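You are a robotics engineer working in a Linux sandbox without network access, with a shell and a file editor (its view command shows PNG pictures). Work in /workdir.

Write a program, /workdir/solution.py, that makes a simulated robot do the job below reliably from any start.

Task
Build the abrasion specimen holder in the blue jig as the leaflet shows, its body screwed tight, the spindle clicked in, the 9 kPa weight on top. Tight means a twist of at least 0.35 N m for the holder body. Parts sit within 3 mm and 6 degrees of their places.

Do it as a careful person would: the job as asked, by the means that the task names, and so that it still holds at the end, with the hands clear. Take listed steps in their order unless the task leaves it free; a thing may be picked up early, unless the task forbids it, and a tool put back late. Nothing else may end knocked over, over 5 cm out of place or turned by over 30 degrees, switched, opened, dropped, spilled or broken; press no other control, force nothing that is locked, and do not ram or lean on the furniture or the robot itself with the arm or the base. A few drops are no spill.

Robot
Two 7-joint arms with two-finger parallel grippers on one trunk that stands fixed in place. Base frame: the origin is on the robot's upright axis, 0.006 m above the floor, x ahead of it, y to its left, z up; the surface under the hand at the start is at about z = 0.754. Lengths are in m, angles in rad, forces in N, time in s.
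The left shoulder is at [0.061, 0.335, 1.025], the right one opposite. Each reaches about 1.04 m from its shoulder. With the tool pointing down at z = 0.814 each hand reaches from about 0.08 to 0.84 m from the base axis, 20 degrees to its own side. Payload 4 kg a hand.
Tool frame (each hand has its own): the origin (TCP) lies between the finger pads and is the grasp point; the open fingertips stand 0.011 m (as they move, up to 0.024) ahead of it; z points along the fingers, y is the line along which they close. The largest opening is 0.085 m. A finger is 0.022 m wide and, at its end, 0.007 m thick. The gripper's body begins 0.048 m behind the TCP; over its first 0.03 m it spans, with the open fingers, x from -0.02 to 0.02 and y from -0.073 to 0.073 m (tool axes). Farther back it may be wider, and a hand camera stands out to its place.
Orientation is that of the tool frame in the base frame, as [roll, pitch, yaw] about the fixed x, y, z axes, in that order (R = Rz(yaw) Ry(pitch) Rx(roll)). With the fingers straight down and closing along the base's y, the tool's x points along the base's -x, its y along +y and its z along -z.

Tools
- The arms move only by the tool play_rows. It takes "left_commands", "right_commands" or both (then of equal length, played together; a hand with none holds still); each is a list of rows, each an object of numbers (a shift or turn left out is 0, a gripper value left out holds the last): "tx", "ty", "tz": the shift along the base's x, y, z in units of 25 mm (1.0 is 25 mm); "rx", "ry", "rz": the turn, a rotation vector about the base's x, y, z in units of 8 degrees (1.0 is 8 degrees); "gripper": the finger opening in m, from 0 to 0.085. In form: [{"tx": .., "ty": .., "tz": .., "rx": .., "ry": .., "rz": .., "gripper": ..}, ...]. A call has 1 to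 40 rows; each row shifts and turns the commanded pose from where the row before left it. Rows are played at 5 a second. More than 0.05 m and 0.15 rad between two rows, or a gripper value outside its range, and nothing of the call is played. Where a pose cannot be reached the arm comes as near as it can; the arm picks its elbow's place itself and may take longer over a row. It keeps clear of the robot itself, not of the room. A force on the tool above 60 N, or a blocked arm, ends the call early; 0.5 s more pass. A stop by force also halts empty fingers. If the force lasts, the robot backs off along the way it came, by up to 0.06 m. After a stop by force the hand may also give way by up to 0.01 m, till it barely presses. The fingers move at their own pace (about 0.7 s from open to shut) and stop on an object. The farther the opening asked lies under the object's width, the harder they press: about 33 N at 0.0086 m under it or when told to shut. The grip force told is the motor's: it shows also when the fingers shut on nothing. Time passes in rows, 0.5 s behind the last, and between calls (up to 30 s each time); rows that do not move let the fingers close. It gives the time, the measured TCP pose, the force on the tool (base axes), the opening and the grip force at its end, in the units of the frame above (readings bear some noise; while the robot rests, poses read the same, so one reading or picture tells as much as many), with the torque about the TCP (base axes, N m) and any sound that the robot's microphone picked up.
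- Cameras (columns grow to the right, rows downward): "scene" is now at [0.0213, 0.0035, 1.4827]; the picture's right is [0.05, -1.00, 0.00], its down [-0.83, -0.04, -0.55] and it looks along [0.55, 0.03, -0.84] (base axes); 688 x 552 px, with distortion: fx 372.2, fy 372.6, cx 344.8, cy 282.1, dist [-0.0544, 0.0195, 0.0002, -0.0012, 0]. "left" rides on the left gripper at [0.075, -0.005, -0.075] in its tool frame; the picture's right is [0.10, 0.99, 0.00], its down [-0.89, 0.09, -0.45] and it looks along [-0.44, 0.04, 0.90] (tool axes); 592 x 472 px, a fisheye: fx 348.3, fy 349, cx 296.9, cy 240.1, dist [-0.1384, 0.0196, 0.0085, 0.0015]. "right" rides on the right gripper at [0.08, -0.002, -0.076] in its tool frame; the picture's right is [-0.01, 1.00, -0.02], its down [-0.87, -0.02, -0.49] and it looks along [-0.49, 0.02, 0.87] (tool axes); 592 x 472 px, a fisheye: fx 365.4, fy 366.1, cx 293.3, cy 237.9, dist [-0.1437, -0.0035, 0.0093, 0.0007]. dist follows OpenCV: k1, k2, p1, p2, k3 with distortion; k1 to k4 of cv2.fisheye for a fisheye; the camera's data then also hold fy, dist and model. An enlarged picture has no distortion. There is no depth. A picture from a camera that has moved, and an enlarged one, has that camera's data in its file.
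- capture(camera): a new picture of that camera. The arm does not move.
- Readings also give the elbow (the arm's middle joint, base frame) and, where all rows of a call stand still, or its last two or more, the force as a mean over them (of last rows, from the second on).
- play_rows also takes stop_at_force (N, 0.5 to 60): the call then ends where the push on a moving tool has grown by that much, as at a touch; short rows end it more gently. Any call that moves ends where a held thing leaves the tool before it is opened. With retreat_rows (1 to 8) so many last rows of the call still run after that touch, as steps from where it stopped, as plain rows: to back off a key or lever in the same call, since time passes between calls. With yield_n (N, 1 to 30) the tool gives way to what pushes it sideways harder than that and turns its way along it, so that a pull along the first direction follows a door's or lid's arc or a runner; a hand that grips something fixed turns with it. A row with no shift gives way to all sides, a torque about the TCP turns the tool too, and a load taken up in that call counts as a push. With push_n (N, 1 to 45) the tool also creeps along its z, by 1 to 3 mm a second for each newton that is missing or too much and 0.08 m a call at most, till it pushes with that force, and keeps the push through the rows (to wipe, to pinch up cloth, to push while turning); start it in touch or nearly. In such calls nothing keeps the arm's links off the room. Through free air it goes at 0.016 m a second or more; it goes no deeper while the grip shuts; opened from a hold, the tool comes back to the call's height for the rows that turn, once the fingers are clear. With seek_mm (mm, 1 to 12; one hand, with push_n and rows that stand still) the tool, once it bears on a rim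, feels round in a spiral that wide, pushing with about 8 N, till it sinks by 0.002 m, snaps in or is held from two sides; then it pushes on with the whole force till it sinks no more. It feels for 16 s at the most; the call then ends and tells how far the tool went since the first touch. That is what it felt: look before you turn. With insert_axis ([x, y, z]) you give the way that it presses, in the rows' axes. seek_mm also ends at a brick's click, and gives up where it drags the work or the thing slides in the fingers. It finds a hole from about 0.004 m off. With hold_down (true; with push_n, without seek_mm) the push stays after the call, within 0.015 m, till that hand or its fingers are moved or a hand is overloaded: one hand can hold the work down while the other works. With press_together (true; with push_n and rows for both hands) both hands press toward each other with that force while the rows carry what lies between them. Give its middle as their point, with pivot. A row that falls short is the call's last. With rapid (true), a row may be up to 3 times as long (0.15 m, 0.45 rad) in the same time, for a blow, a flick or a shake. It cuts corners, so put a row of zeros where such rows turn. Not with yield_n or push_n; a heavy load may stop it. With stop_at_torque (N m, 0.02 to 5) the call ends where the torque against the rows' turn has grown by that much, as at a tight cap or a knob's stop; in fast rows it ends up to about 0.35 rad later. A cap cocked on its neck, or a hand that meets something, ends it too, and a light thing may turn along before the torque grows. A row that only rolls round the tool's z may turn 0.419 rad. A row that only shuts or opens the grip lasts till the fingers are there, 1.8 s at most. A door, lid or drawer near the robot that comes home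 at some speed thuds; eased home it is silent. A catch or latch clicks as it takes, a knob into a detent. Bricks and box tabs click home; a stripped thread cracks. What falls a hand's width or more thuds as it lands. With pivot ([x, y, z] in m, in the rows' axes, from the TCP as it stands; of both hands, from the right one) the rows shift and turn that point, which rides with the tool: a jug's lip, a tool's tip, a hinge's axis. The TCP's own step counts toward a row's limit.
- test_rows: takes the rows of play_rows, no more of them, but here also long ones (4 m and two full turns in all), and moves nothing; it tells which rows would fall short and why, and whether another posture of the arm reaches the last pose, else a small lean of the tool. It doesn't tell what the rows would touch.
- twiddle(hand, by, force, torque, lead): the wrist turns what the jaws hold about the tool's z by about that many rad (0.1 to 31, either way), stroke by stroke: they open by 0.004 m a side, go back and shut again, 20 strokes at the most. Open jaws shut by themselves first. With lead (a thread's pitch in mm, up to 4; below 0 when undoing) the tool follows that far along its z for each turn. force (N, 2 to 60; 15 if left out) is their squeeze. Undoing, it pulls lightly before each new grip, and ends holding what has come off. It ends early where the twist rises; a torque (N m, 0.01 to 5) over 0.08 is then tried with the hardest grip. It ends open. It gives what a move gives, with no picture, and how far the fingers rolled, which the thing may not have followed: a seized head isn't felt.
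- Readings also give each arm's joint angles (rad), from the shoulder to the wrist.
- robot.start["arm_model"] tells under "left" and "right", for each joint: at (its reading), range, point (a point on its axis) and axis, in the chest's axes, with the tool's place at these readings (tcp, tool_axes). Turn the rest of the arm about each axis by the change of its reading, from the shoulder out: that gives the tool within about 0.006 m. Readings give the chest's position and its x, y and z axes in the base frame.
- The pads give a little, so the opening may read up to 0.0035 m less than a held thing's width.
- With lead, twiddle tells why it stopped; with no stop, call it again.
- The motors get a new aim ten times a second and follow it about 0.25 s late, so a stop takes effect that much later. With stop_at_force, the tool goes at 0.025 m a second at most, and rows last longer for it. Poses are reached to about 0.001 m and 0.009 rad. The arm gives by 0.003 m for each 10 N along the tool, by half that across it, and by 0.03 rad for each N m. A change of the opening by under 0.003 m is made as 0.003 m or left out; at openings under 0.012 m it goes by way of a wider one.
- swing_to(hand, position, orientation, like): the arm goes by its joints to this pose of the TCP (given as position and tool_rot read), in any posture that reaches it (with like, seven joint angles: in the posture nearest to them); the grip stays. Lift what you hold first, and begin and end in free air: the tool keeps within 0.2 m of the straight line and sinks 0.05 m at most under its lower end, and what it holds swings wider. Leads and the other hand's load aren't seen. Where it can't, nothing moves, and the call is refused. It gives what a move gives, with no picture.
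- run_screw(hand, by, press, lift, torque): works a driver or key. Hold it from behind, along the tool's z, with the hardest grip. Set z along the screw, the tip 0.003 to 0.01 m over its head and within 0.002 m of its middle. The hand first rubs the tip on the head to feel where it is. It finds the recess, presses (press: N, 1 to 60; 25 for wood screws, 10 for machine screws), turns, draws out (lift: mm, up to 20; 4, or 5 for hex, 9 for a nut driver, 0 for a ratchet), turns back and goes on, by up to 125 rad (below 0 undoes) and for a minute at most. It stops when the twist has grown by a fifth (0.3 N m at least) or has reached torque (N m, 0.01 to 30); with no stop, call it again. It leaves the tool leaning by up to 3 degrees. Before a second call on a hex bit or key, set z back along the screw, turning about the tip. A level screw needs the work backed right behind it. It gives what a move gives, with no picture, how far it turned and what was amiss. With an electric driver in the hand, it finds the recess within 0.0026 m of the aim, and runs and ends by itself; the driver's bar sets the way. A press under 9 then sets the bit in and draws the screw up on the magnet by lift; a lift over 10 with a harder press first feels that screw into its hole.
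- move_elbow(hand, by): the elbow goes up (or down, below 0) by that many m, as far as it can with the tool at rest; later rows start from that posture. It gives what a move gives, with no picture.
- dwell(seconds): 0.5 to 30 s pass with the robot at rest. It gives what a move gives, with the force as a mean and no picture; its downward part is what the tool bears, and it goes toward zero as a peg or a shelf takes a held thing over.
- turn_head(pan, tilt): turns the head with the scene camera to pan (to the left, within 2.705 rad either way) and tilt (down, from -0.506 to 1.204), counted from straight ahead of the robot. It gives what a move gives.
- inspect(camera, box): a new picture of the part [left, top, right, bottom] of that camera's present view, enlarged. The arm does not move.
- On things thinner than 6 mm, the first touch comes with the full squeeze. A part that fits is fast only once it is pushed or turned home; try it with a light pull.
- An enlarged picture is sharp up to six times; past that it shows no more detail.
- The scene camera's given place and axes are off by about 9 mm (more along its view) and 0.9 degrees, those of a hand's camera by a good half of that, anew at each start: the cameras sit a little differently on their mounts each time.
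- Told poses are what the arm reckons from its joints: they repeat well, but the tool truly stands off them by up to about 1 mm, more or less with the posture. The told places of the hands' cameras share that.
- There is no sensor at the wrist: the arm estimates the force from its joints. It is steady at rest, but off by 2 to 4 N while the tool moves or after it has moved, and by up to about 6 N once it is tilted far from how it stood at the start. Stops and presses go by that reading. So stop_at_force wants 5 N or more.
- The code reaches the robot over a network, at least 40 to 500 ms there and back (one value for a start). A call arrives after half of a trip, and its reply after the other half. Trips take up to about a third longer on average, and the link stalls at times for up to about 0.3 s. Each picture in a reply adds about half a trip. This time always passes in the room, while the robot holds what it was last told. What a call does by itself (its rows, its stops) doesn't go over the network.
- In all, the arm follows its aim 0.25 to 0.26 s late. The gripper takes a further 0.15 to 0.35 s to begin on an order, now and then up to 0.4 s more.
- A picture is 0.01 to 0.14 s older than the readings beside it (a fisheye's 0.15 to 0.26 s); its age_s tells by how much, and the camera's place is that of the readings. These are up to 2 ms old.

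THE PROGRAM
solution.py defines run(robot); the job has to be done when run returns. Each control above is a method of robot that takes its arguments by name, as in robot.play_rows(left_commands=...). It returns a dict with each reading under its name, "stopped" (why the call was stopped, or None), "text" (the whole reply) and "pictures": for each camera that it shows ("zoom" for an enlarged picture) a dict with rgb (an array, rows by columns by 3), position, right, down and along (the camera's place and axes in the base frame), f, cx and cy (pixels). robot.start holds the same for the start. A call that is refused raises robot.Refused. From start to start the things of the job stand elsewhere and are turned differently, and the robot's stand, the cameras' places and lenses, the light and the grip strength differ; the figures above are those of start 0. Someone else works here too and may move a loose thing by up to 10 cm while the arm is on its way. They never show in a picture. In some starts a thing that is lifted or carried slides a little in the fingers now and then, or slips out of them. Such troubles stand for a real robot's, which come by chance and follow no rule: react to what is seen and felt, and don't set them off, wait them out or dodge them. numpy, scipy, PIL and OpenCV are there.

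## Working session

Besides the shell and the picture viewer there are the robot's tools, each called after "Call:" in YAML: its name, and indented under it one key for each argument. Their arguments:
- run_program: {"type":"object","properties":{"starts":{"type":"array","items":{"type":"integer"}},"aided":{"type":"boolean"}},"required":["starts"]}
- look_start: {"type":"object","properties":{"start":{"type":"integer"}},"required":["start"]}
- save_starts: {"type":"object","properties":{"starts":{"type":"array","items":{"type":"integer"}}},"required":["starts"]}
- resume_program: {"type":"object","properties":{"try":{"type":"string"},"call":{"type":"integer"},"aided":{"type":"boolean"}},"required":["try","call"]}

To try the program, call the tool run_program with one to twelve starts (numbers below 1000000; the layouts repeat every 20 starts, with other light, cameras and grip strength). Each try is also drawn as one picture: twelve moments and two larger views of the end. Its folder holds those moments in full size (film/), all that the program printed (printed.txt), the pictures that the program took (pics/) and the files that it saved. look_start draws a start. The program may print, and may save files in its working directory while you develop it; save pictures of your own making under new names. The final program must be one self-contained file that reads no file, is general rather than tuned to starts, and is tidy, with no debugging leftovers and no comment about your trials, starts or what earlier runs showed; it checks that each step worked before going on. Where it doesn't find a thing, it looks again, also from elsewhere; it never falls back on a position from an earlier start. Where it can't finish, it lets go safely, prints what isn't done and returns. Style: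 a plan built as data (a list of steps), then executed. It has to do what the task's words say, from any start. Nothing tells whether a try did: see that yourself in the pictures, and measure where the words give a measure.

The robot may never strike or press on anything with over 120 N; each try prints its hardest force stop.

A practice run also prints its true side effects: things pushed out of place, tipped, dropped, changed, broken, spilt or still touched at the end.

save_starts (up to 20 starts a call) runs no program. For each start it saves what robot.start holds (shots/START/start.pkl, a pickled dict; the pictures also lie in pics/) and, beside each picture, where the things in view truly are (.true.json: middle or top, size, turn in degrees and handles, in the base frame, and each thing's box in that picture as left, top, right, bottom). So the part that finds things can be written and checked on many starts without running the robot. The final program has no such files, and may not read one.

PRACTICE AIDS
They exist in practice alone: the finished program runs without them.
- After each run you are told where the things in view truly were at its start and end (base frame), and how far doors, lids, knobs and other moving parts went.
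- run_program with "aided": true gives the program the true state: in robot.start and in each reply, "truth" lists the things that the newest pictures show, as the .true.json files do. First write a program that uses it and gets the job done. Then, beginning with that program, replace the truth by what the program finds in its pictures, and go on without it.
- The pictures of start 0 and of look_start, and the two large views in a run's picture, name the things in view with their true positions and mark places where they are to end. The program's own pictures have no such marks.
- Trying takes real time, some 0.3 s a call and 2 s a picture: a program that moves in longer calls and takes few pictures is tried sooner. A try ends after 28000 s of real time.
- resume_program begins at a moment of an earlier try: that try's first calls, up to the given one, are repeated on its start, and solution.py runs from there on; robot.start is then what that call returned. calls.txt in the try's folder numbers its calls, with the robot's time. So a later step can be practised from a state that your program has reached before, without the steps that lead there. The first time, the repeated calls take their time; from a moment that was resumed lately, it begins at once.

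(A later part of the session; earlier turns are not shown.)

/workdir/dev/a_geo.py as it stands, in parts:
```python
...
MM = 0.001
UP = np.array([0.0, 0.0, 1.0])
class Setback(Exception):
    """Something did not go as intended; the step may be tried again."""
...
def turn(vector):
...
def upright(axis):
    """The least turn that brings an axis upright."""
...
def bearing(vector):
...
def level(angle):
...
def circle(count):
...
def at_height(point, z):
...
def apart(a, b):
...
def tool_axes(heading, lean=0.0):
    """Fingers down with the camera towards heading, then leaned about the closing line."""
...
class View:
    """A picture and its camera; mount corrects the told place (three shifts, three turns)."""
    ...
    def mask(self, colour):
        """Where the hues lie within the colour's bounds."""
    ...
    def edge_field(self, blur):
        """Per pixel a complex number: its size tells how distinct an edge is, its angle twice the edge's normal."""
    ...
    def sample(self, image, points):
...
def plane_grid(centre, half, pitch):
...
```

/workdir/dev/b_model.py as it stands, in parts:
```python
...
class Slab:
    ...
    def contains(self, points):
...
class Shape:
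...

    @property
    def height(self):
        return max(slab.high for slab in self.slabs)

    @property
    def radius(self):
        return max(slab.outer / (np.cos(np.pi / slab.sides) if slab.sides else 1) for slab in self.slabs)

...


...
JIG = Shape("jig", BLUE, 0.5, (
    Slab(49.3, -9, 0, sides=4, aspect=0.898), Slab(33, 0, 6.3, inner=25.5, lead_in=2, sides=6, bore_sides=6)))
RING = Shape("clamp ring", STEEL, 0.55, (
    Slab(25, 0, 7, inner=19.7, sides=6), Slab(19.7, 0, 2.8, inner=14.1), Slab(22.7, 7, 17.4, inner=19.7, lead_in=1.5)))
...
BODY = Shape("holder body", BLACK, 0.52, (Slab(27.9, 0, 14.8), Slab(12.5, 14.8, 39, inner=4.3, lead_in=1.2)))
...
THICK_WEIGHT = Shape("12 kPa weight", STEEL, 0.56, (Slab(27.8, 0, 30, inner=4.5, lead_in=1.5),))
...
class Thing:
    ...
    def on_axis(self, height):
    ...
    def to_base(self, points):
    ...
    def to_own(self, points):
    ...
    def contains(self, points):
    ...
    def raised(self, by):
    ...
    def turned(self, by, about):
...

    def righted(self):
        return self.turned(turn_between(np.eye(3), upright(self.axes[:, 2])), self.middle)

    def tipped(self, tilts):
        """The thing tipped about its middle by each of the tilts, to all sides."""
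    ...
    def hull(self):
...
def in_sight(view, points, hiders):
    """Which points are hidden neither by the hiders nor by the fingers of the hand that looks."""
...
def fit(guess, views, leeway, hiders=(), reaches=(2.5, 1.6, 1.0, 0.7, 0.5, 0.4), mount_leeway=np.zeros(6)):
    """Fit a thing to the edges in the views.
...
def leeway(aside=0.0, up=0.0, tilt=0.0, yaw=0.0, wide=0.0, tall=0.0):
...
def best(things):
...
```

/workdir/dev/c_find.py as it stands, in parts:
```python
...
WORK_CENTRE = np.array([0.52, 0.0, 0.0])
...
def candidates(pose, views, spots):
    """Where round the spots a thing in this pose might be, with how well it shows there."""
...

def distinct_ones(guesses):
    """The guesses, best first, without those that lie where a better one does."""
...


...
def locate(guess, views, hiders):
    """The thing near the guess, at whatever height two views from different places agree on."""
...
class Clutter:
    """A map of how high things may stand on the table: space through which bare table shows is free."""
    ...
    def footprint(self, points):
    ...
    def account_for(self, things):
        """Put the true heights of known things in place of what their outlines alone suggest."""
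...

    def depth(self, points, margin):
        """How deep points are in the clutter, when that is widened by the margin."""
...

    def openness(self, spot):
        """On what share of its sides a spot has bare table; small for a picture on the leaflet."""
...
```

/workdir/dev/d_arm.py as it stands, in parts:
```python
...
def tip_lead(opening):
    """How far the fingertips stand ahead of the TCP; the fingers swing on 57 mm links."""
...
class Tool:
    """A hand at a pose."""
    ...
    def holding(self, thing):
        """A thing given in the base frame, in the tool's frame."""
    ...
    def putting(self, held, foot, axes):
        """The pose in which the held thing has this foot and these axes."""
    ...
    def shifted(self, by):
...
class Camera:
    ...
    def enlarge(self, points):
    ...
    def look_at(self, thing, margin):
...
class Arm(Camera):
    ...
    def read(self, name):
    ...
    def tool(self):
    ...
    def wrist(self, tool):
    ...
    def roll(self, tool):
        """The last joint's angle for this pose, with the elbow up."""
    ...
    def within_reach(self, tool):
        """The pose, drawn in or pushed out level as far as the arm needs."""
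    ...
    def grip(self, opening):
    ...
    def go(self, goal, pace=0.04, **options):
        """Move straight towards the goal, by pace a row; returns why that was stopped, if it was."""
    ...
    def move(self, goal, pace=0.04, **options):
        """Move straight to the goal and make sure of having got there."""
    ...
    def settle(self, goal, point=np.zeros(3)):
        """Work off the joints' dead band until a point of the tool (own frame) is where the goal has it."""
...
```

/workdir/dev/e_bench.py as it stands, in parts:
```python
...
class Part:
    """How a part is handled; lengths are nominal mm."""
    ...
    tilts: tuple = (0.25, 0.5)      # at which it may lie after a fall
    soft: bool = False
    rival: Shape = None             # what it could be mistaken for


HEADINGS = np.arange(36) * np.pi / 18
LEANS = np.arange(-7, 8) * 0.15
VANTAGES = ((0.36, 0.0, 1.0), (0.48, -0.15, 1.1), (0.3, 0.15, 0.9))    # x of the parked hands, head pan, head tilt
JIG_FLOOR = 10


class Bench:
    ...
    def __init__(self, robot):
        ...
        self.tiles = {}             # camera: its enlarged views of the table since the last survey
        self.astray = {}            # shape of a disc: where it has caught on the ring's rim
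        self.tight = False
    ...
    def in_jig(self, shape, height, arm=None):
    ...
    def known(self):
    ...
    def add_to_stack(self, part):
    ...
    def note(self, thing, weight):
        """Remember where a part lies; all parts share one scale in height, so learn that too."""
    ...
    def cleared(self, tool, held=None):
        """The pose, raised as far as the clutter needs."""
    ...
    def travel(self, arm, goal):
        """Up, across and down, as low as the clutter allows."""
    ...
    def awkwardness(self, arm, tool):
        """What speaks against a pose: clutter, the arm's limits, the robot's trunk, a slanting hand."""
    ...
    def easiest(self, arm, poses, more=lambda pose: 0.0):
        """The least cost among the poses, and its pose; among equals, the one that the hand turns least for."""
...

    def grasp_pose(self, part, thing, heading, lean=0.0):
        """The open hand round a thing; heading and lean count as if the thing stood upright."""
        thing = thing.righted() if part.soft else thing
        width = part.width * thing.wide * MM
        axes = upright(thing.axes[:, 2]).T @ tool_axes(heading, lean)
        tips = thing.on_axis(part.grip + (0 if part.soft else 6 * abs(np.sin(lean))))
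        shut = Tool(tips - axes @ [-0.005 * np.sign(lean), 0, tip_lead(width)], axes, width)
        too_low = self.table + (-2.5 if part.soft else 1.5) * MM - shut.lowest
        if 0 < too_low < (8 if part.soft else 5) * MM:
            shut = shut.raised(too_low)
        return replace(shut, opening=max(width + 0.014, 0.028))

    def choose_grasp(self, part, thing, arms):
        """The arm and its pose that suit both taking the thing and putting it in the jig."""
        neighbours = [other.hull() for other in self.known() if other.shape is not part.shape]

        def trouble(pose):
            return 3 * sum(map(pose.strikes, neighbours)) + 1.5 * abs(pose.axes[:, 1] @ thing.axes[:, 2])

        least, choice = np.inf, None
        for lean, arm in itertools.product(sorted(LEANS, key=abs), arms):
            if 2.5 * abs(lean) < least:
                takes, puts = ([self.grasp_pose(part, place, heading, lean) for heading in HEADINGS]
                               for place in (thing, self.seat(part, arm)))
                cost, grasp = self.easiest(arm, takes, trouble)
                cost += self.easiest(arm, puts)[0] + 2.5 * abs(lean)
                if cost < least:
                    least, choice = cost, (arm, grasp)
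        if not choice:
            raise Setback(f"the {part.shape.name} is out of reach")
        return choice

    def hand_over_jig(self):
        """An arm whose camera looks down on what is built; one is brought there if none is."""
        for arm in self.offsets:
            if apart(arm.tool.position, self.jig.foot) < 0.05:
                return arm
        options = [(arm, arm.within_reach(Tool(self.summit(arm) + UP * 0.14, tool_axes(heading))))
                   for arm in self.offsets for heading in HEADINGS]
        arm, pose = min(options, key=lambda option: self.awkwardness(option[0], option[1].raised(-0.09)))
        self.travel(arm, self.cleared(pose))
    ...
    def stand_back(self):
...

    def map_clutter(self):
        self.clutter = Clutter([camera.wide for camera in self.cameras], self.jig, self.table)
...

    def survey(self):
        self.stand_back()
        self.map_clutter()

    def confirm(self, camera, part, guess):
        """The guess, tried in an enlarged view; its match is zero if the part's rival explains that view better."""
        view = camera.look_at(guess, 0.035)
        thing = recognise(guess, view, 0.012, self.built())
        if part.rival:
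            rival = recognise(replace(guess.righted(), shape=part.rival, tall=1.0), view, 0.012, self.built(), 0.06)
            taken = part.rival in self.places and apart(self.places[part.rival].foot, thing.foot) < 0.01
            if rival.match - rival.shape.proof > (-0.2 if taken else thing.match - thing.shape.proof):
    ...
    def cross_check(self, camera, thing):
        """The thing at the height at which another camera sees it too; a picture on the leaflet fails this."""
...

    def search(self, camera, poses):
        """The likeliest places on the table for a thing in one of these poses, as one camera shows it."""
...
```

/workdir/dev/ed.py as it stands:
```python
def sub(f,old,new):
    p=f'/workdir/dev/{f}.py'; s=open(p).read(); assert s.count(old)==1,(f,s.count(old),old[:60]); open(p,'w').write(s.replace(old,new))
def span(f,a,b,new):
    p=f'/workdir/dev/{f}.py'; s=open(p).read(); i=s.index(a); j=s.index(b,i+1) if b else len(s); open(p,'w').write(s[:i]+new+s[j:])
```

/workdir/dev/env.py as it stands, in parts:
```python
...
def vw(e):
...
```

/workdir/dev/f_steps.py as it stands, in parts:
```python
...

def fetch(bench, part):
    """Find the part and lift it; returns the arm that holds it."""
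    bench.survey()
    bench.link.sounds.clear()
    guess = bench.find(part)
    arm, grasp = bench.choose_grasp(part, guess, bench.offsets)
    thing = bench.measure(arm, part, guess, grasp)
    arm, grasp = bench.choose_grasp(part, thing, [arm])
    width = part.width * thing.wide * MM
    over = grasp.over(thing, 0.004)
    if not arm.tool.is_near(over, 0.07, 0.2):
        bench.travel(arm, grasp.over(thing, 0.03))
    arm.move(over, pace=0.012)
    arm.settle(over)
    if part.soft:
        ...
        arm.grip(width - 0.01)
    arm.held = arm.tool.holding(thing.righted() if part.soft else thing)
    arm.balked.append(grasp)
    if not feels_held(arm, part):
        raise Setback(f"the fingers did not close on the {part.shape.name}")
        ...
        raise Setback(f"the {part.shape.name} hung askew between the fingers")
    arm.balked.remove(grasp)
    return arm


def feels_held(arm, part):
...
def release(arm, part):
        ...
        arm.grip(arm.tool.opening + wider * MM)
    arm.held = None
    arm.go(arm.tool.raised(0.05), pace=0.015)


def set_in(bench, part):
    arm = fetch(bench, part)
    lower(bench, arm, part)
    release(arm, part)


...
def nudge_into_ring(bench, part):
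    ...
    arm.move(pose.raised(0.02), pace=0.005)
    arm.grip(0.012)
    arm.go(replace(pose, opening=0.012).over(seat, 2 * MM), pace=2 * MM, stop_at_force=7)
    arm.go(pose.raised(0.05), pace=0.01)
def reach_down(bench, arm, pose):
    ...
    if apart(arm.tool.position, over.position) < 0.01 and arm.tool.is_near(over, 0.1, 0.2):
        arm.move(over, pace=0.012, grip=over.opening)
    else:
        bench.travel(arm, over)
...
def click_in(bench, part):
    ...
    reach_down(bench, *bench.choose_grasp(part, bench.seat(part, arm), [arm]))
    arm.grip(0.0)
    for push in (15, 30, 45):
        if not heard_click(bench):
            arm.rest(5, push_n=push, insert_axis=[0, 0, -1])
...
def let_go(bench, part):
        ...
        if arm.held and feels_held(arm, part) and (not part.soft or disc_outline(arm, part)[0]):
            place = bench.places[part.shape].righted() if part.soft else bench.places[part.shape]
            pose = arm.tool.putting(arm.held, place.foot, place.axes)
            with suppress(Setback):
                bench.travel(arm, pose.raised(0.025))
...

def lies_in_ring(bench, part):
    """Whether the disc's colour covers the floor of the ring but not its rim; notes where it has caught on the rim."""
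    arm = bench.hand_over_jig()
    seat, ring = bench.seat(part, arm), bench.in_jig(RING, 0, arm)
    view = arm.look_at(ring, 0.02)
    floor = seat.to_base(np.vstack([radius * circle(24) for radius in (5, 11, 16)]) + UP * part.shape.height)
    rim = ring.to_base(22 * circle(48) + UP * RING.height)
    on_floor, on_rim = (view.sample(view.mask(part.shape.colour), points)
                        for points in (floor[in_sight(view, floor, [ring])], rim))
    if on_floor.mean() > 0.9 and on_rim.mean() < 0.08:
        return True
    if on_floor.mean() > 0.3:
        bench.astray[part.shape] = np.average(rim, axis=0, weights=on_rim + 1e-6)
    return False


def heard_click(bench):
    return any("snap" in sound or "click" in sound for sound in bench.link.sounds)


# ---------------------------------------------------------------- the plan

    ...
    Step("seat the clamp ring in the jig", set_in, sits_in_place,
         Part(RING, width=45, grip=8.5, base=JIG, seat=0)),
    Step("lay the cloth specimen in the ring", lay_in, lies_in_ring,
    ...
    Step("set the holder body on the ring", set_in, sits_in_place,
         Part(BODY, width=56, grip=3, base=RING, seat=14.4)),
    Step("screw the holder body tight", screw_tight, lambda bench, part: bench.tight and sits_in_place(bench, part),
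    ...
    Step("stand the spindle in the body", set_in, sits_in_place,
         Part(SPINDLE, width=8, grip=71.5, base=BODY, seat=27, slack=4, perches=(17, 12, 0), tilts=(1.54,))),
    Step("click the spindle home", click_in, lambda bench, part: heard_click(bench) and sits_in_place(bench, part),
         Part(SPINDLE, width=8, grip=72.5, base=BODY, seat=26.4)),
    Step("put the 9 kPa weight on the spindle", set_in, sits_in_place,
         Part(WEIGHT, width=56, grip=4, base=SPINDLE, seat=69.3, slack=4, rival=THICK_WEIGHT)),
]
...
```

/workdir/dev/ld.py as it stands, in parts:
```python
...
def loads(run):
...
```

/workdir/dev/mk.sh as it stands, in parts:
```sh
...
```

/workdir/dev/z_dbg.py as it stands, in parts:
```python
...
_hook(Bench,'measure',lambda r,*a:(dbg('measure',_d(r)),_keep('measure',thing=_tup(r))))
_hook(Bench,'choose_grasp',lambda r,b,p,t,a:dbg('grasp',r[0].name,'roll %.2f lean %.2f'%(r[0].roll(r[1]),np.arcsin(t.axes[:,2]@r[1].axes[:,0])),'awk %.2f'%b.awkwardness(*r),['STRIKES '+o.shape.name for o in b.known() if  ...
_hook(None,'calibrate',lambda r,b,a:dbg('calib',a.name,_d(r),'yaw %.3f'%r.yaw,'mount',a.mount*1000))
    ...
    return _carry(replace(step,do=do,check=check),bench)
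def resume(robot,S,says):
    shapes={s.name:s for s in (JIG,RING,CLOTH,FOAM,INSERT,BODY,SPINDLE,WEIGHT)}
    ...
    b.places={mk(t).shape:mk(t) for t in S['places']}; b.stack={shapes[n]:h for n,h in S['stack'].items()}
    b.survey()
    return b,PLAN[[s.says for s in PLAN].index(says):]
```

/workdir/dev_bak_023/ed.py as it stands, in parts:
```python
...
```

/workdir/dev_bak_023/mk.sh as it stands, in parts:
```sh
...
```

```bash
cd /workdir && cat > tmp/e1.py <<'E'
exec(open('/workdir/dev/ed.py').read())
sub('b_model','''    @property
    def yaw(self):''','''    @property
    def fallen(self):
        return self.tilt > 1.0

    @property
    def yaw(self):''')
sub('b_model','''    def righted(self):''','''    def resting(self, z):
        return self.raised(z - self.hull()[:, 2].min())

    def righted(self):''')
sub('c_find','''def distinct_ones(''','''def fresh_detail(before, now):
    """The pixels that show something which an earlier picture from the same place did not."""
    change = now.tones - before.tones
    change = np.linalg.norm(change - cv2.GaussianBlur(change, (0, 0), 6), axis=-1)
    fresh = (change > max(0.08, 5 * np.median(change))) & (abs(now.edge_field(1)) > 0.5)
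    return ndimage.binary_dilation(cv2.blur(fresh.astype(np.float32), (3, 3)) > 0.5, iterations=3)


def distinct_ones(''')
sub('c_find','''    def depth(self, points, margin):''','''    def remove(self, thing):
        area = self.footprint(thing.hull())
        self.heights[area] = np.minimum(self.heights[area], thing.hull()[:, 2].min() + 0.025)
        self.widened = {}

    def open_spots(self):
        """Points on the table that have much bare table round them."""
        room = ndimage.distance_transform_edt(self.bare)[::5, ::5] * self.PITCH
        return self.cells[::5, ::5][room > min(0.09, 0.8 * room.max())]

    def depth(self, points, margin):''')
sub('e_bench','''    soft: bool = False
''','''    low_grips: tuple = ()           # other heights at which it can be taken then
    laid: float = 0.7               # tilt at which it is put down then, for it to tip upright or to be taken anew
    soft: bool = False
''')
sub('e_bench','LEANS = np.arange(-7, 8) * 0.15','LEANS = np.arange(-11, 12) * 0.15')
sub('e_bench','''        self.astray = {} ''','''        self.first_looks = {}       # vantage: the head's first view from there
        self.news = {}              # such a first view: the pixels that have shown something new since
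        self.laid_out = None        # where a fallen part was last put down
        self.astray = {} ''')
span('e_bench','    def grasp_pose(','    def hand_over_jig','''    def grasp_pose(self, part, thing, heading, lean=0.0):
        """The open hand round a thing; heading and lean count as if the thing stood upright."""
        thing = thing.righted() if part.soft else thing
        width = part.width * thing.wide * MM
        axes = upright(thing.axes[:, 2]).T @ tool_axes(heading, lean)
        over_corner = PAD_DEPTH * np.cos(lean) + (0 if part.soft else 0.011 * abs(np.sin(lean)))
        pinch = thing.on_axis(part.grip) + thing.axes[:, 2] * over_corner
        shut = Tool(pinch - axes[:, 2] * (tip_lead(width) - PAD_DEPTH), axes, width)
        too_low = self.table + (-2.5 if part.soft else 1.5) * MM - shut.lowest
        if 0 < too_low < (8 if part.soft else 5) * MM:
            shut = shut.raised(too_low)
        return replace(shut, opening=max(width + 0.014, 0.028))

    def grasp_poses(self, part, thing, lean):
        headings = bearing(thing.axes[:, 2]) + HEADINGS[::18] if thing.tilt > 0.65 else HEADINGS
        return [self.grasp_pose(part, thing, heading, lean) for heading in headings]

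    def choose_grasp(self, part, thing, arms, goal=None):
        """The arm and its pose that suit both taking the thing and putting it in the jig, or at another goal."""
        neighbours = [other.hull() for other in self.known() if other.shape is not part.shape]

        def trouble(pose):
            jams = thing.fallen and replace(pose, opening=(part.width + 3) * MM).contains(thing.hull()).any()
            return 3 * (sum(map(pose.strikes, neighbours)) + jams) + 1.5 * abs(pose.axes[:, 1] @ thing.axes[:, 2])

        ways = [part] + [replace(part, grip=grip) for grip in part.low_grips if thing.fallen]
        least, choice = np.inf, None
        for lean, arm, way in itertools.product(sorted(LEANS, key=abs), arms, ways):
            leaning = 0.0 if thing.fallen else 2.5 * abs(lean)
            if leaning < least:
                cost, grasp = self.easiest(arm, self.grasp_poses(way, thing, lean), trouble)
                cost += self.easiest(arm, self.grasp_poses(way, goal or self.seat(part, arm), lean))[0] + leaning
                if cost < least:
                    least, choice = cost, (arm, grasp)
        if not choice:
            raise Setback(f"the {part.shape.name} is out of reach")
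        return choice

    def stopover(self, part, thing):
        """Where on open table a fallen part is to be put before it can go to the jig; None if it can go at once."""
        laid = self.laid_out
        if not thing.fallen or (laid and laid.fallen and apart(laid.top, thing.top) < 0.05):
            return None
        options = [(arm, Tool(spot + UP * 0.04, tool_axes(heading, 0.8), 0.03))
                   for arm in self.offsets for spot in self.clutter.open_spots() for heading in HEADINGS[::3]]
        _, pose = min(options, key=lambda o: self.awkwardness(*o) + apart(o[1].position, thing.middle)
                      + abs(o[1].axes[:, 2] @ level(bearing(o[0].wrist(o[1]))) - 0.2))
        thing = thing.righted().turned(-pose.axes[:, 1] * part.laid, thing.middle)
        return replace(thing, foot=thing.foot + pose.position - thing.middle).resting(self.table)

''')
sub('e_bench','JIG_FLOOR = 10\n','JIG_FLOOR = 10\nPAD_DEPTH = 5 * MM\n')
span('e_bench','    def map_clutter','    def confirm','''    def survey(self):
        self.clutter = Clutter(self.stand_back(), self.jig, self.table)
        self.clutter.account_for(self.known())
        first = self.first_looks.setdefault(self.vantage, self.head.wide)
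        self.news[first] = fresh_detail(first, self.head.wide)

    def newness(self, points):
        """The share of the points at which something has turned up that was not there at first."""
        return max(view.sample(mask, points).mean() for view, mask in self.news.items())

''')
span('e_bench','    def search(',None,'''    def search(self, camera, poses, newness):
        """The likeliest places on the table for a thing in one of these poses, as one camera shows it."""
        centre = at_height(WORK_CENTRE, self.table)
        if camera not in self.tiles:
            areas = [plane_grid(centre + [x, y, 0], 0.24, 0.24) for x in (-0.2, 0.2) for y in (-0.4, 0, 0.4)]
            self.tiles[camera] = [camera.enlarge(np.vstack([area, area[1:] + UP * 0.05])) for area in areas]
        spots = [spot for spot in plane_grid(centre + UP * 0.01, 0.6, 0.1)[2:-2].reshape(-1, 3)
                 if self.clutter.openness(spot) > 0.1 and self.newness(plane_grid(spot, 0.05, 0.005)) >= newness / 10]
        return distinct_ones(guess for pose in poses for guess in candidates(pose, self.tiles[camera], spots)
                             if guess.match > 0.15 and self.clutter.openness(guess.middle) > 0.45
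                             and self.newness(guess.hull()) >= newness)

    def sightings(self, part):
        """Things that may be the part: at its last place, then anywhere, standing or fallen."""
        if part.shape in self.places:
            yield self.confirm(self.head, part, self.places[part.shape])
        standing = self.in_jig(part.shape, 0).resting(self.perches(part)[0])
        fallen = [pose.resting(self.table) for pose in standing.tipped(part.tilts)]
        for camera, (poses, newness) in itertools.product(self.cameras, (([standing], 0.0), (fallen, 0.4))):
            guesses = self.search(camera, poses, newness)[:5]
            strong = sum(guess.match > 0.75 * guesses[0].match for guess in guesses[:3])
            for group in (guesses[:strong], guesses[strong:]):
                for thing in sorted((self.confirm(camera, part, guess) for guess in group), key=lambda t: -t.match):
                    if thing.proven:
                        yield self.cross_check(camera, thing)

    def find(self, part):
        """The first clear sighting of the part, or else the best one."""
        found = []
        for thing in self.sightings(part):
            found.append(thing)
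            if thing.match > part.shape.proof + 0.1:
                break
        if not any(thing.proven for thing in found):
            self.vantage = next(self.vantages)
            raise Setback(f"the {part.shape.name} is nowhere to be seen")
        self.note(best(found), 0.05)
        return replace(best(found), wide=self.jig.wide, tall=self.jig.tall)

    def close_views(self, arm, thing, grasp):
        """Views of a thing from beside the grasp and from over it; the hand stays over it."""
        if thing.fallen:
            headings = bearing(thing.axes[:, 2]) + HEADINGS[[0, 3, 15, 18, 21, 33]]
            _, over = self.easiest(arm, [Tool(thing.middle, tool_axes(h)).over(thing, 0.05) for h in headings])
        else:
            over = grasp.over(thing, 0.03)
        over = arm.within_reach(over)
        sides = [arm.within_reach(self.cleared(over.shifted(side * over.axes[:, 1] + UP * 0.02)))
                 for side in (-0.08, 0.08)]
        for pose in (min(sides, key=lambda p: p.position[2] - 2 * apart(p.position, over.position)), over):
            self.travel(arm, pose)
            yield arm.look_at(thing, 0.03)

    def measure(self, arm, part, guess, grasp):
        """The part's exact pose, as the arm's own camera sees it."""
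        views, built = list(self.close_views(arm, guess, grasp)), self.built(arm)
        guesses = [guess, guess.turned(np.pi * guess.axes[:, 0], guess.middle)] if guess.fallen else [guess]
        thing = best(locate(guess, views, built) for guess in guesses)
        perches = self.perches(part) + self.offsets[arm][2]
        perch = perches[np.argmin(abs(perches - thing.foot[2]))]
        if thing.match and thing.tilt < 0.08 and abs(perch - thing.foot[2]) < 2.5 * MM:
            thing = replace(thing.righted(), foot=at_height(thing.middle, perch))
            thing = fit(thing, views, leeway(aside=1, up=0.3, tilt=0.003, yaw=0.03, wide=0.005, tall=0.03), built)
        if not thing.proven:
            raise Setback(f"the {part.shape.name} is not where it was seen")
        self.note(thing, 1.0)
        return thing


''')
span('f_steps','def fetch(','    width = part.width * thing.wide','''def fetch(bench, part):
    """Find the part and lift it; returns the arm that holds it, and its stopover if it needs one."""
    bench.survey()
    bench.link.sounds.clear()
    guess = bench.find(part)
    stopover = bench.stopover(part, guess)
    arm, grasp = bench.choose_grasp(part, guess, bench.offsets, stopover)
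    thing = bench.measure(arm, part, guess, grasp)
    arm, grasp = bench.choose_grasp(part, thing, [arm], stopover)
''')
sub('f_steps','''    arm.move(over, pace=0.012)
    arm.settle(over)''','''    arm.move(over, pace=0.012, grip=over.opening)
    arm.settle(over)''')
sub('f_steps','''    arm.held = arm.tool.holding(thing.righted() if part.soft else thing)
''','''    held = arm.tool.holding(thing.righted() if part.soft else thing)
    arm.held = replace(held, foot=held.foot * [1, 0, 1]) if part.soft else held
''')
sub('f_steps','''    arm.balked.remove(grasp)
    return arm
''','''    arm.balked.remove(grasp)
    bench.clutter.remove(thing)
    return arm, stopover
''')
sub('f_steps','''def set_in(bench, part):
    arm = fetch(bench, part)
    lower(bench, arm, part)
    release(arm, part)
''','''def put_down(bench, arm, part, place):
    poses = [arm.tool.putting(arm.held, place.foot, place.axes @ turn(UP * yaw)) for yaw in np.arange(0, 6.3, 0.03)]
    _, pose = bench.easiest(arm, poses)
    with suppress(Setback):
        bench.travel(arm, pose.raised(0.025))
    floor = pose.position[2] - (0 if part.soft else 0.02)
    arm.go(arm.tool.raised(floor - arm.tool.position[2]), pace=2 * MM, stop_at_force=7)
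    release(arm, part)
    bench.places[part.shape] = place if place.fallen else place.righted().resting(place.hull()[:, 2].min())


def set_in(bench, part):
    arm, stopover = fetch(bench, part)
    if stopover:
        put_down(bench, arm, part, stopover)
        bench.laid_out = stopover
    else:
        lower(bench, arm, part)
        release(arm, part)
''')
sub('f_steps','''        arm = fetch(bench, part)
        line_up''','''        arm, _ = fetch(bench, part)
        line_up''')
span('f_steps','            place = bench.places[part.shape].righted()','        arm.held = None\n        arm.grip(max','''            place = bench.places[part.shape]
            put_down(bench, arm, part, place.righted() if part.soft else place)
''')
sub('f_steps','''    arm.grip(0.012)
    arm.go(replace(pose, opening=0.012).over(seat, 2 * MM), pace=2 * MM, stop_at_force=7)''','''    arm.grip(0.0)
    arm.settle(pose.raised(0.02))
    arm.go(replace(pose, opening=0.0).over(seat, 0.5 * MM), pace=2 * MM, stop_at_force=9)''')
span('f_steps','def lies_in_ring','def heard_click','''def lies_in_ring(bench, part):
    """Whether the disc's colour and edge show it flat on the ring's floor; notes where it has caught if it has."""
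    arm = bench.hand_over_jig()
    jig, ring = bench.built(arm)[:2]
    view = arm.look_at(ring, 0.02)
    seen_ring = fit(ring, [view], leeway(aside=1, yaw=0.03), [jig])
    seat = bench.seat(part, arm)
    seat = fit(replace(seat, foot=seat.foot + seen_ring.foot - ring.foot), [view], leeway(aside=0.5, up=0.5, tilt=0.01),
               [seen_ring], reaches=(1.6, 1.0, 0.7))
    floor = seat.to_base(np.vstack([radius * circle(24) for radius in (5, 11, 16)]) + UP * part.shape.height)
    rim = seen_ring.to_base(22 * circle(48) + UP * RING.height)
    on_floor, on_rim = (view.sample(view.mask(part.shape.colour), points)
                        for points in (floor[in_sight(view, floor, [seen_ring])], rim))
    if seat.match > 0.77 and on_floor.mean() > 0.9 and on_rim.mean() < 0.08:
        return True
    if on_floor.mean() > 0.3:
        bench.astray[part.shape] = np.average(rim, axis=0, weights=on_rim + 1e-6)
    return False


''')
sub('f_steps','Part(RING, width=45, grip=8.5, base=JIG, seat=0)','Part(RING, width=45, grip=8.5, base=JIG, seat=0, tilts=(0.25, 0.5, 1.65))')
sub('f_steps','Part(BODY, width=56, grip=3, base=RING, seat=14.4)','Part(BODY, width=56, grip=3, base=RING, seat=14.4, tilts=(0.25, 0.5, 2.13))')
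sub('f_steps','''perches=(17, 12, 0), tilts=(1.54,))),''','''perches=(17, 12, 0),
              tilts=(1.25, 1.54, 1.85), low_grips=(19, 38), laid=-1.54)),''')
sub('f_steps','slack=4, rival=THICK_WEIGHT','slack=4, tilts=(0.25, 0.5, 1.57), rival=THICK_WEIGHT')
sub('z_dbg',"_hook(Bench,'choose_grasp',lambda r,b,p,t,a:dbg('grasp',r[0].name,'roll %.2f lean %.2f'%(r[0].roll(r[1]),np.arcsin(t.axes[:,2]@r[1].axes[:,0])),","_hook(Bench,'choose_grasp',lambda r,b,p,t,a,goal=None:dbg('grasp',r[0].name,'roll %.2f lean %.2f'%(r[0].roll(r[1]),np.arctan2(t.axes[:,2]@r[1].axes[:,0],-t.axes[:,2]@r[1].axes[:,2])),'at %.0f'%t.to_own(r[1].to_base(UP*0.018))[2],('NOTE stopover %s %s'%(goal.middle,goal.axes[:,2])) if goal else '',")
E
python tmp/e1.py && sh dev/mk.sh </dev/null; grep -n "map_clutter" dev/*.py
cat > tmp/d2.py <<'E'
exec(open('/workdir/dev/env.py').read())
ims=[]
for run,n1 in (('023_start22',373),('023_start20',470),('023_start20',245),('023_start21',166),('023_start23',500),('019_start26',170)):
    C=[e for e in loads(run) if 'pic' in e and e['kind']=='scene']
    a=C[1]; b=[e for e in C if e['n']>=n1][0]
    m=fresh_detail(vw(a),vw(b)); im=b['pic']['rgb'][...,::-1].copy()
    im[ndimage.binary_dilation(m)&~m]=(0,255,0); ims.append(im[100:450])
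mont(ims,2,'/workdir/tmp/a.png',688)
E
python tmp/d2.py; grep "NOTE\|left the" runs/023_start23/dbg.txt | cut -c1-130
```

```text
[219 t323 c32 r328] NOTE dropped insert from 38 [0.492, -0.138, 0.712] tilt 17 over table -3
[338 t522 c92 r607] NOTE dropped body from 54 [0.591, -0.168, 0.718] tilt 12 over table -2
[466 t750 c103 r902] NOTE dropped spindle from 37 [0.62, -0.009, 0.703] tilt 88 over table -7
[542 t868 c266 r1198]   call {} ['stopped in row 4 (right hand): the held thing left the tool']
[542 t868 c266 r1198] SETBACK stopped in row 4 (right hand): the held thing left the tool; the commanded pose is now the measured 
```

View /workdir/tmp/a.png

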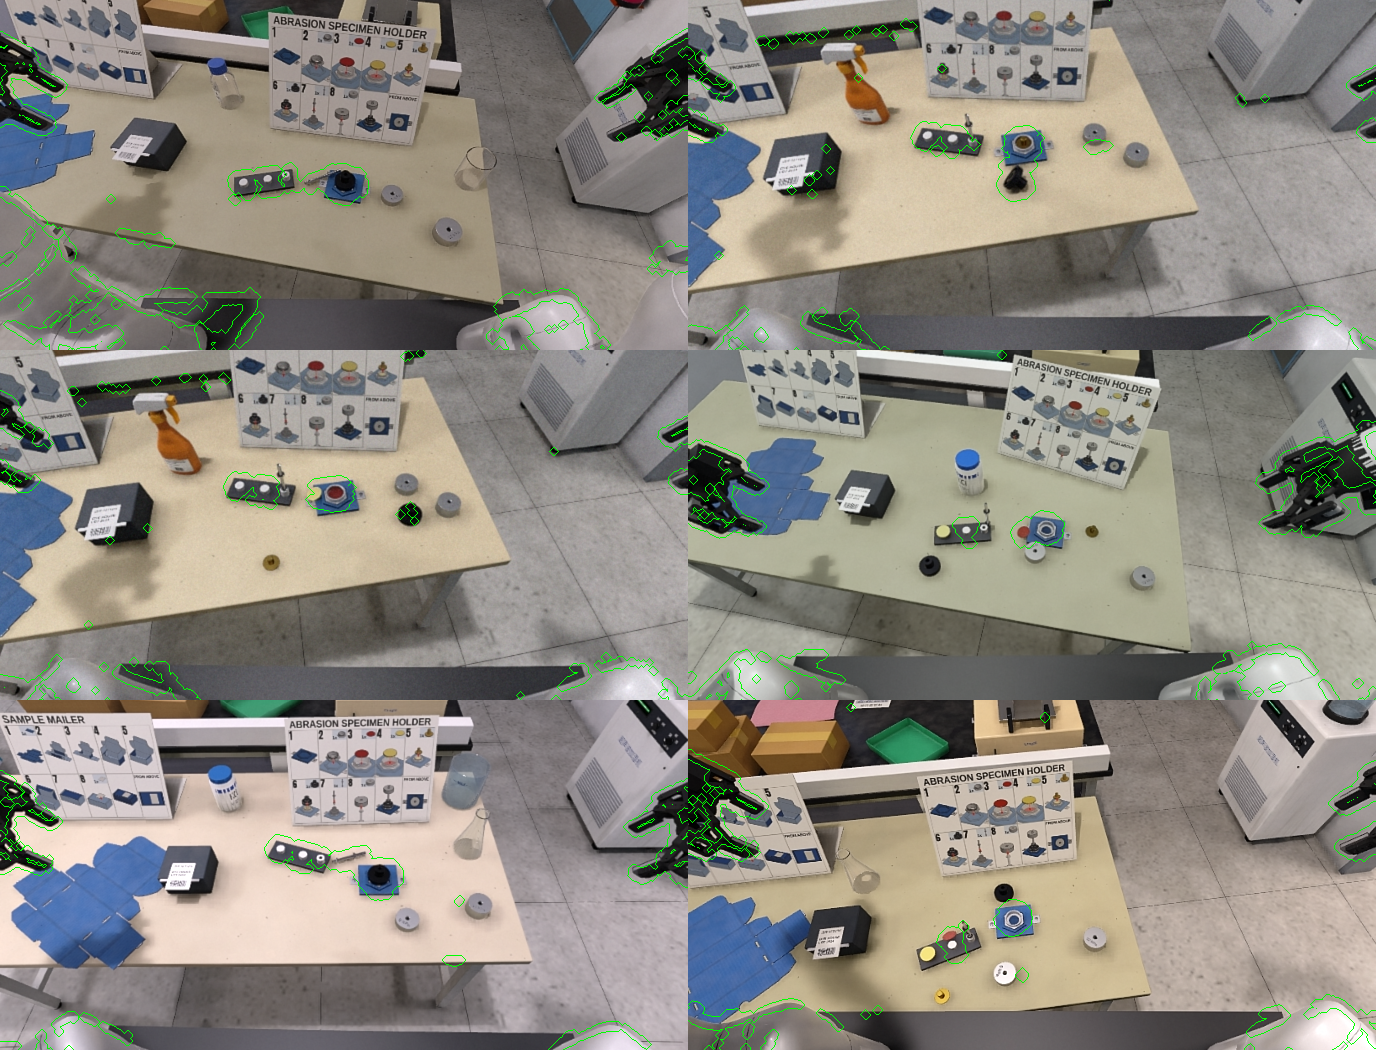

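```bash
cd /workdir && cat > dev/res.py <<'E'
# python dev/res.py NSTEPS RUN.. | sh dev/mk.sh ; picks run by camera focal length and step by robot time
import sys,pickle,base64
exec(open('/workdir/dev/ld.py').read())
D=[]
for run in sys.argv[2:]:
    L=loads(run); t=0; S=[]
    for e in L:
        if 'pic' in e: t=e['state']['t']
        if e.get('tag')=='state': S.append((t,e['says'],e['bench']))
    p=dict([e for e in L if e.get('kind')=='scene'][1]['pic']); p['rgb']=cv2.imencode('.png',p['rgb'])[1]
    D.append((p,S))
print(f'''
import base64 as _b64
_D=_pk.loads(_b64.b64decode({base64.b64encode(pickle.dumps(D))!r}))
def run(robot):
    f=robot.capture(camera='scene')['pictures']['scene']['f']; _N[0]+=1
    p,S=min(_D,key=lambda d:abs(d[0]['f']-f)); p['rgb']=cv2.imdecode(p['rgb'],1)
    _,says,S=[s for s in S if s[0]<=robot.start['t']+0.01][-1]
    bench,steps=resume(robot,S,says,p)
    if steps[0].do is lay_in and steps[0].check(bench,steps[0].part): bench.add_to_stack(steps.pop(0).part)
    for step in steps[:{sys.argv[1]}]:
        if not carry_out(step,bench): print('FAILED',step.says); break
''')
E
cat > tmp/e1.py <<'E'
exec(open('/workdir/dev/ed.py').read())
sub('z_dbg','def resume(robot,S,says):','def resume(robot,S,says,first):')
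sub('z_dbg','    b.survey()\n','    b.first_looks[b.vantage]=View(first,b.head.mount); b.survey()\n')
E
python tmp/e1.py
(python dev/res.py 1 023_start20 023_start21 023_start22; echo "TRIES=4") | sh dev/mk.sh; sed -n '367,371p' runs/023_start22/calls.txt | cut -c1-100
```

```text
367 511.5 s inspect
368 514.1 s play_rows
369 515.4 s play_rows
370 516.4 s play_rows
371 517.9 s play_rows
```

Call:
resume_program:
  try: "023_start22"
  call: 369
  aided: true

```text
start 22: the program ran to its end; ended at 880 s after 193 calls; force stops 0; side effects: none; picture: runs/024_start22/film.png
truly, at the start (base frame, m): clamp ring middle [0.257, 0.02, 0.835], turned 139.0 degrees; cloth specimen middle [0.447, 0.183, 0.852], turned -79.0 degrees; foam disc middle [0.434, 0.245, 0.853], turned -79.0 degrees; brass insert middle [0.297, -0.084, 0.839], turned -25.0 degrees; thin loading weight middle [0.407, -0.152, 0.837], turned -60.0 degrees; holder body middle [0.344, 0.289, 0.846], turned -141.0 degrees; holder spindle middle [0.437, 0.114, 0.892], turned 10.0 degrees; disc stand middle [0.444, 0.194, 0.842], turned -79.0 degrees; thick loading weight middle [0.301, -0.278, 0.842], turned -60.0 degrees; lab beaker middle [0.47, -0.375, 0.876], turned 148.0 degrees; leaflet middle [0.721, -0.028, 0.967], turned -98.0 degrees; label middle [0.499, 0.532, 0.905], turned -100.0 degrees; label feeder middle [0.544, 0.524, 0.865], turned -100.0 degrees
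truly, at the end (base frame, m): brass insert middle [0.438, -0.026, 0.858], turned -40.0 degrees; thin loading weight middle [0.407, -0.152, 0.837], turned -60.0 degrees; holder body middle [0.438, -0.026, 0.868], turned -101.0 degrees; holder spindle middle [0.462, 0.035, 0.842], turned 6.0 degrees; disc stand middle [0.444, 0.194, 0.842], turned -79.0 degrees; leaflet middle [0.721, -0.028, 0.967], turned -98.0 degrees; lab beaker middle [0.47, -0.375, 0.876], turned 148.0 degrees; thick loading weight middle [0.301, -0.278, 0.842], turned -60.0 degrees
While trying to stand the spindle in the body: the spindle is nowhere to be seen.
While trying to stand the spindle in the body: the spindle is not where it was seen.
While trying to stand the spindle in the body: the spindle is not where it was seen.
While trying to stand the spindle in the body: the spindle is not where it was seen.
FAILED stand the spindle in the body
```

```bash
cd /workdir && cat > dev/lf.sh <<'E'
# lf.sh RUNDIR pattern [lines] [width]
grep "$2" /workdir/runs/$1/dbg.txt | sed 's/ t[0-9]* \(c[0-9]*\) r[0-9]*\]/ \1]/; s/ w[01]\.[0-9]* t[01]\.[0-9]*//; s/ h0\.[0-9]*//; s/ specimen\| disc\|clamp \|brass \|holder //' | tr -s ' ' | cut -c1-${4:-150} | head -${3:-40}
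E
sh dev/lf.sh 024_start22 "tilt [1-9][0-9][0-9.]\|cross\|locate\|grasp\|SETBACK"
```

```text
[26 c85] confirm scene g0.40 spindle m0.29 at [ 82.5 -496.2 832.1] tilt 90.1 err [-326.3 -520. -10. ] ttilt 77
[27 c85] confirm scene g0.38 spindle m0.47 at [447.4 16. 832.1] tilt 84.9 err [-16.1 -72. -5.2] ttilt 77
[28 c85] confirm scene g0.37 spindle m0.45 at [443. -68.9 832.1] tilt 87.5 err [-19.4 -50.3 -7.6] ttilt 77
[29 c85] confirm scene g0.36 spindle m0.28 at [ 157. -426.6 832.1] tilt 87.3 err [-357.8 -474.9 -7.3] ttilt 77
[30 c85] confirm scene g0.34 spindle m0.40 at [ 418.6 -145.5 832.1] tilt 88.1 err [ -28.8 -128.9 -8.2] ttilt 77
[42 c178] confirm left g0.45 spindle m0.00 at [436. -28.3 858.9] tilt 106.0 err [ -16.5 -114. 2.1] ttilt 77
[43 c178] confirm left g0.43 spindle m0.54 at [454.5 24.3 829.3] tilt 71.2 err [-18.6 38.7 4.5] ttilt 77
[44 c178] confirm left g0.40 spindle m0.26 at [467.4 286.2 858.9] tilt 107.4 err [-46.8 244.1 0.4] ttilt 77
[46 c179] cross spindle m0.00 at [454.5 24.3 829.3] tilt 71.2 err [-18.6 38.7 4.5] ttilt 77 [0.43, 0.38, 0.35, 0.33, 0.31]
[47 c179] confirm left g0.40 spindle m0.32 at [399.2 -50.3 858.9] tilt 105.4 err [ -39.7 -131.9 2.6] ttilt 77
[48 c180] confirm left g0.39 spindle m0.40 at [485. -39. 832.1] tilt 88.0 err [-29.3 -80.9 -8. ] ttilt 77
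[60 c275] confirm right g0.46 spindle m0.37 at [488.8 131.5 829.3] tilt 71.0 err [-6.2 56.3 5.2] ttilt 77
[61 c275] confirm right g0.40 spindle m0.37 at [402.6 164.6 858.9] tilt 106.3 err [-59.9 181.5 1.7] ttilt 77
[62 c275] confirm right g0.39 spindle m0.21 at [ 79.4 570.7 829.3] tilt 72.3 err [-371.3 486. 3.5] ttilt 77
[63 c275] confirm right g0.38 spindle m0.46 at [505.8 8.4 832.1] tilt 89.0 err [ -8.7 -17.7 -9. ] ttilt 77
[64 c276] confirm right g0.38 spindle m0.61 at [488.8 -88.5 832.1] tilt 90.4 err [ -25. -114.1 -10.3] ttilt 77
[66 c276] cross spindle m0.00 at [488.8 -88.5 832.1] tilt 90.4 err [ -25. -114.1 -10.3] ttilt 77 [0.32, 0.17, 0.12, 0.16, 0.14]
[66 c276] SETBACK the spindle is nowhere to be seen ['set_in', 'fetch', 'find']
[95 c351] confirm scene g0.38 spindle m0.40 at [450.9 14.5 832.1] tilt 89.0 err [-10.9 -74. -9. ] ttilt 77
[96 c351] confirm scene g0.37 spindle m0.56 at [443.7 -69.7 832.1] tilt 89.1 err [-17.1 -51. -9. ] ttilt 77
[97 c351] confirm scene g0.36 spindle m0.40 at [421. -58.1 832.1] tilt 86.2 err [ -46.7 -145.8 -6.4] ttilt 77
[99 c352] cross spindle m0.56 at [447.4 -71.2 833.3] tilt 89.1 err [-13.5 -52.4 -7.9] ttilt 77 [0.59, 0.35, 0.45, 0.46, 0.35]
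[100 c352] confirm scene g0.36 spindle m0.35 at [ 423.3 -147.3 832.1] tilt 86.5 err [ -25.5 -130.5 -6.6] ttilt 77
[101 c352] confirm scene g0.35 spindle m0.37 at [441.9 -59.4 832.1] tilt 88.0 err [ -35.2 -144.8 -8. ] ttilt 77
[113 c427] confirm left g0.48 spindle m0.48 at [383.8 27.3 832.1] tilt 90.0 err [-24.4 -13.1 -9.9] ttilt 77
[114 c427] confirm left g0.41 spindle m0.28 at [477.1 -18.1 829.3] tilt 71.5 err [-35.5 -61.3 4.5] ttilt 77
[115 c427] confirm left g0.41 spindle m0.23 at [450.8 -71.5 858.9] tilt 105.4 err [ -43.1 -147.3 2.6] ttilt 77
[116 c427] confirm left g0.40 spindle m0.57 at [478.8 -36.5 829.3] tilt 71.3 err [ 10.5 -20.7 4.6] ttilt 77
[117 c427] confirm left g0.39 spindle m0.39 at [476.7 28.8 858.9] tilt 105.9 err [ 14.3 -57.6 2.3] ttilt 77
[119 c428] cross spindle m0.00 at [478.8 -36.5 829.3] tilt 71.3 err [ 10.5 -20.7 4.6] ttilt 77 [0.35, 0.38, 0.23, 0.2, 0.3]
[131 c502] confirm right g0.43 spindle m0.68 at [450.5 74.3 829.3] tilt 71.9 err [ 0.2 -9.3 3.6] ttilt 77
[132 c502] confirm right g0.42 spindle m0.35 at [447. 283. 829.3] tilt 72.6 err [-20.5 197.1 3.4] ttilt 77
[133 c502] confirm right g0.41 spindle m0.29 at [405.8 275.7 829.3] tilt 71.5 err [-44.7 191.4 4.3] ttilt 77
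[134 c503] cross spindle m0.68 at [450.5 82. 824.4] tilt 71.9 err [ 0.1 -1.6 -1.3] ttilt 77 [0.76, 0.5, 0.45, 0.38, 0.29]
[134 c503] grasp left roll -0.73 lean 1.35 at 49 NOTE stopover [0.58 0.27 0.83] [-0.5 0.87 0.03] awk 0.35 
[139 c508] locate spindle m0.47 at [447.7 81.3 825.9] tilt 74.6 err [ 0.3 -2.4 -2.1] ttilt 77
[139 c513] locate spindle m0.37 at [471.6 -0.1 854. ] tilt 105.7 err [-5.6 15.4 -2.8] ttilt 77
[139 c513] SETBACK the spindle is not where it was seen ['set_in', 'fetch', 'measure']
[156 c514] confirm scene g0.68 spindle m0.69 at [451.1 80.8 824.4] tilt 70.6 err [-0.1 -2.9 -0. ] ttilt 77
[156 c515] grasp left roll -0.76 lean 1.35 at 49 NOTE stopover [0.58 0.27 0.83] [-0.5 0.87 0.03] awk 0.33 
```

```bash
cd /workdir && sh dev/lf.sh 024_start22 "locate" ; cat > tmp/d3.py <<'E'
exec(open('/workdir/dev/env.py').read())
L=loads('024_start22'); ims=[]
loc=[e for e in L if e.get('tag')=='locate']
for e in loc[0:1]+loc[4:5]:
    P=[p for p in L if 'pic' in p and p['n']<=e['n']][-2:]
    for p in P: ims.append(draw(vw(p),[mk(e['thing'])],k=1))
mont(ims,2,'/workdir/tmp/a.png',700)
E
python tmp/d3.py
```

```text
[139 c508] locate spindle m0.47 at [447.7 81.3 825.9] tilt 74.6 err [ 0.3 -2.4 -2.1] ttilt 77
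[139 c513] locate spindle m0.37 at [471.6 -0.1 854. ] tilt 105.7 err [-5.6 15.4 -2.8] ttilt 77
[161 c515] locate spindle m0.00 at [451.1 80.8 824.4] tilt 70.6 err [ 0. -3.6 0.2] ttilt 77
[161 c516] locate spindle m0.00 at [473. -18. 860.] tilt 109.4 err [ 0. -3.6 0.2] ttilt 77
[183 c518] locate spindle m0.00 at [450.7 81.7 824.4] tilt 70.7 err [-0.3 -2.7 0.1] ttilt 77
[183 c518] locate spindle m0.00 at [472.7 -17.1 859.8] tilt 109.3 err [-0.3 -2.7 0.1] ttilt 77
```

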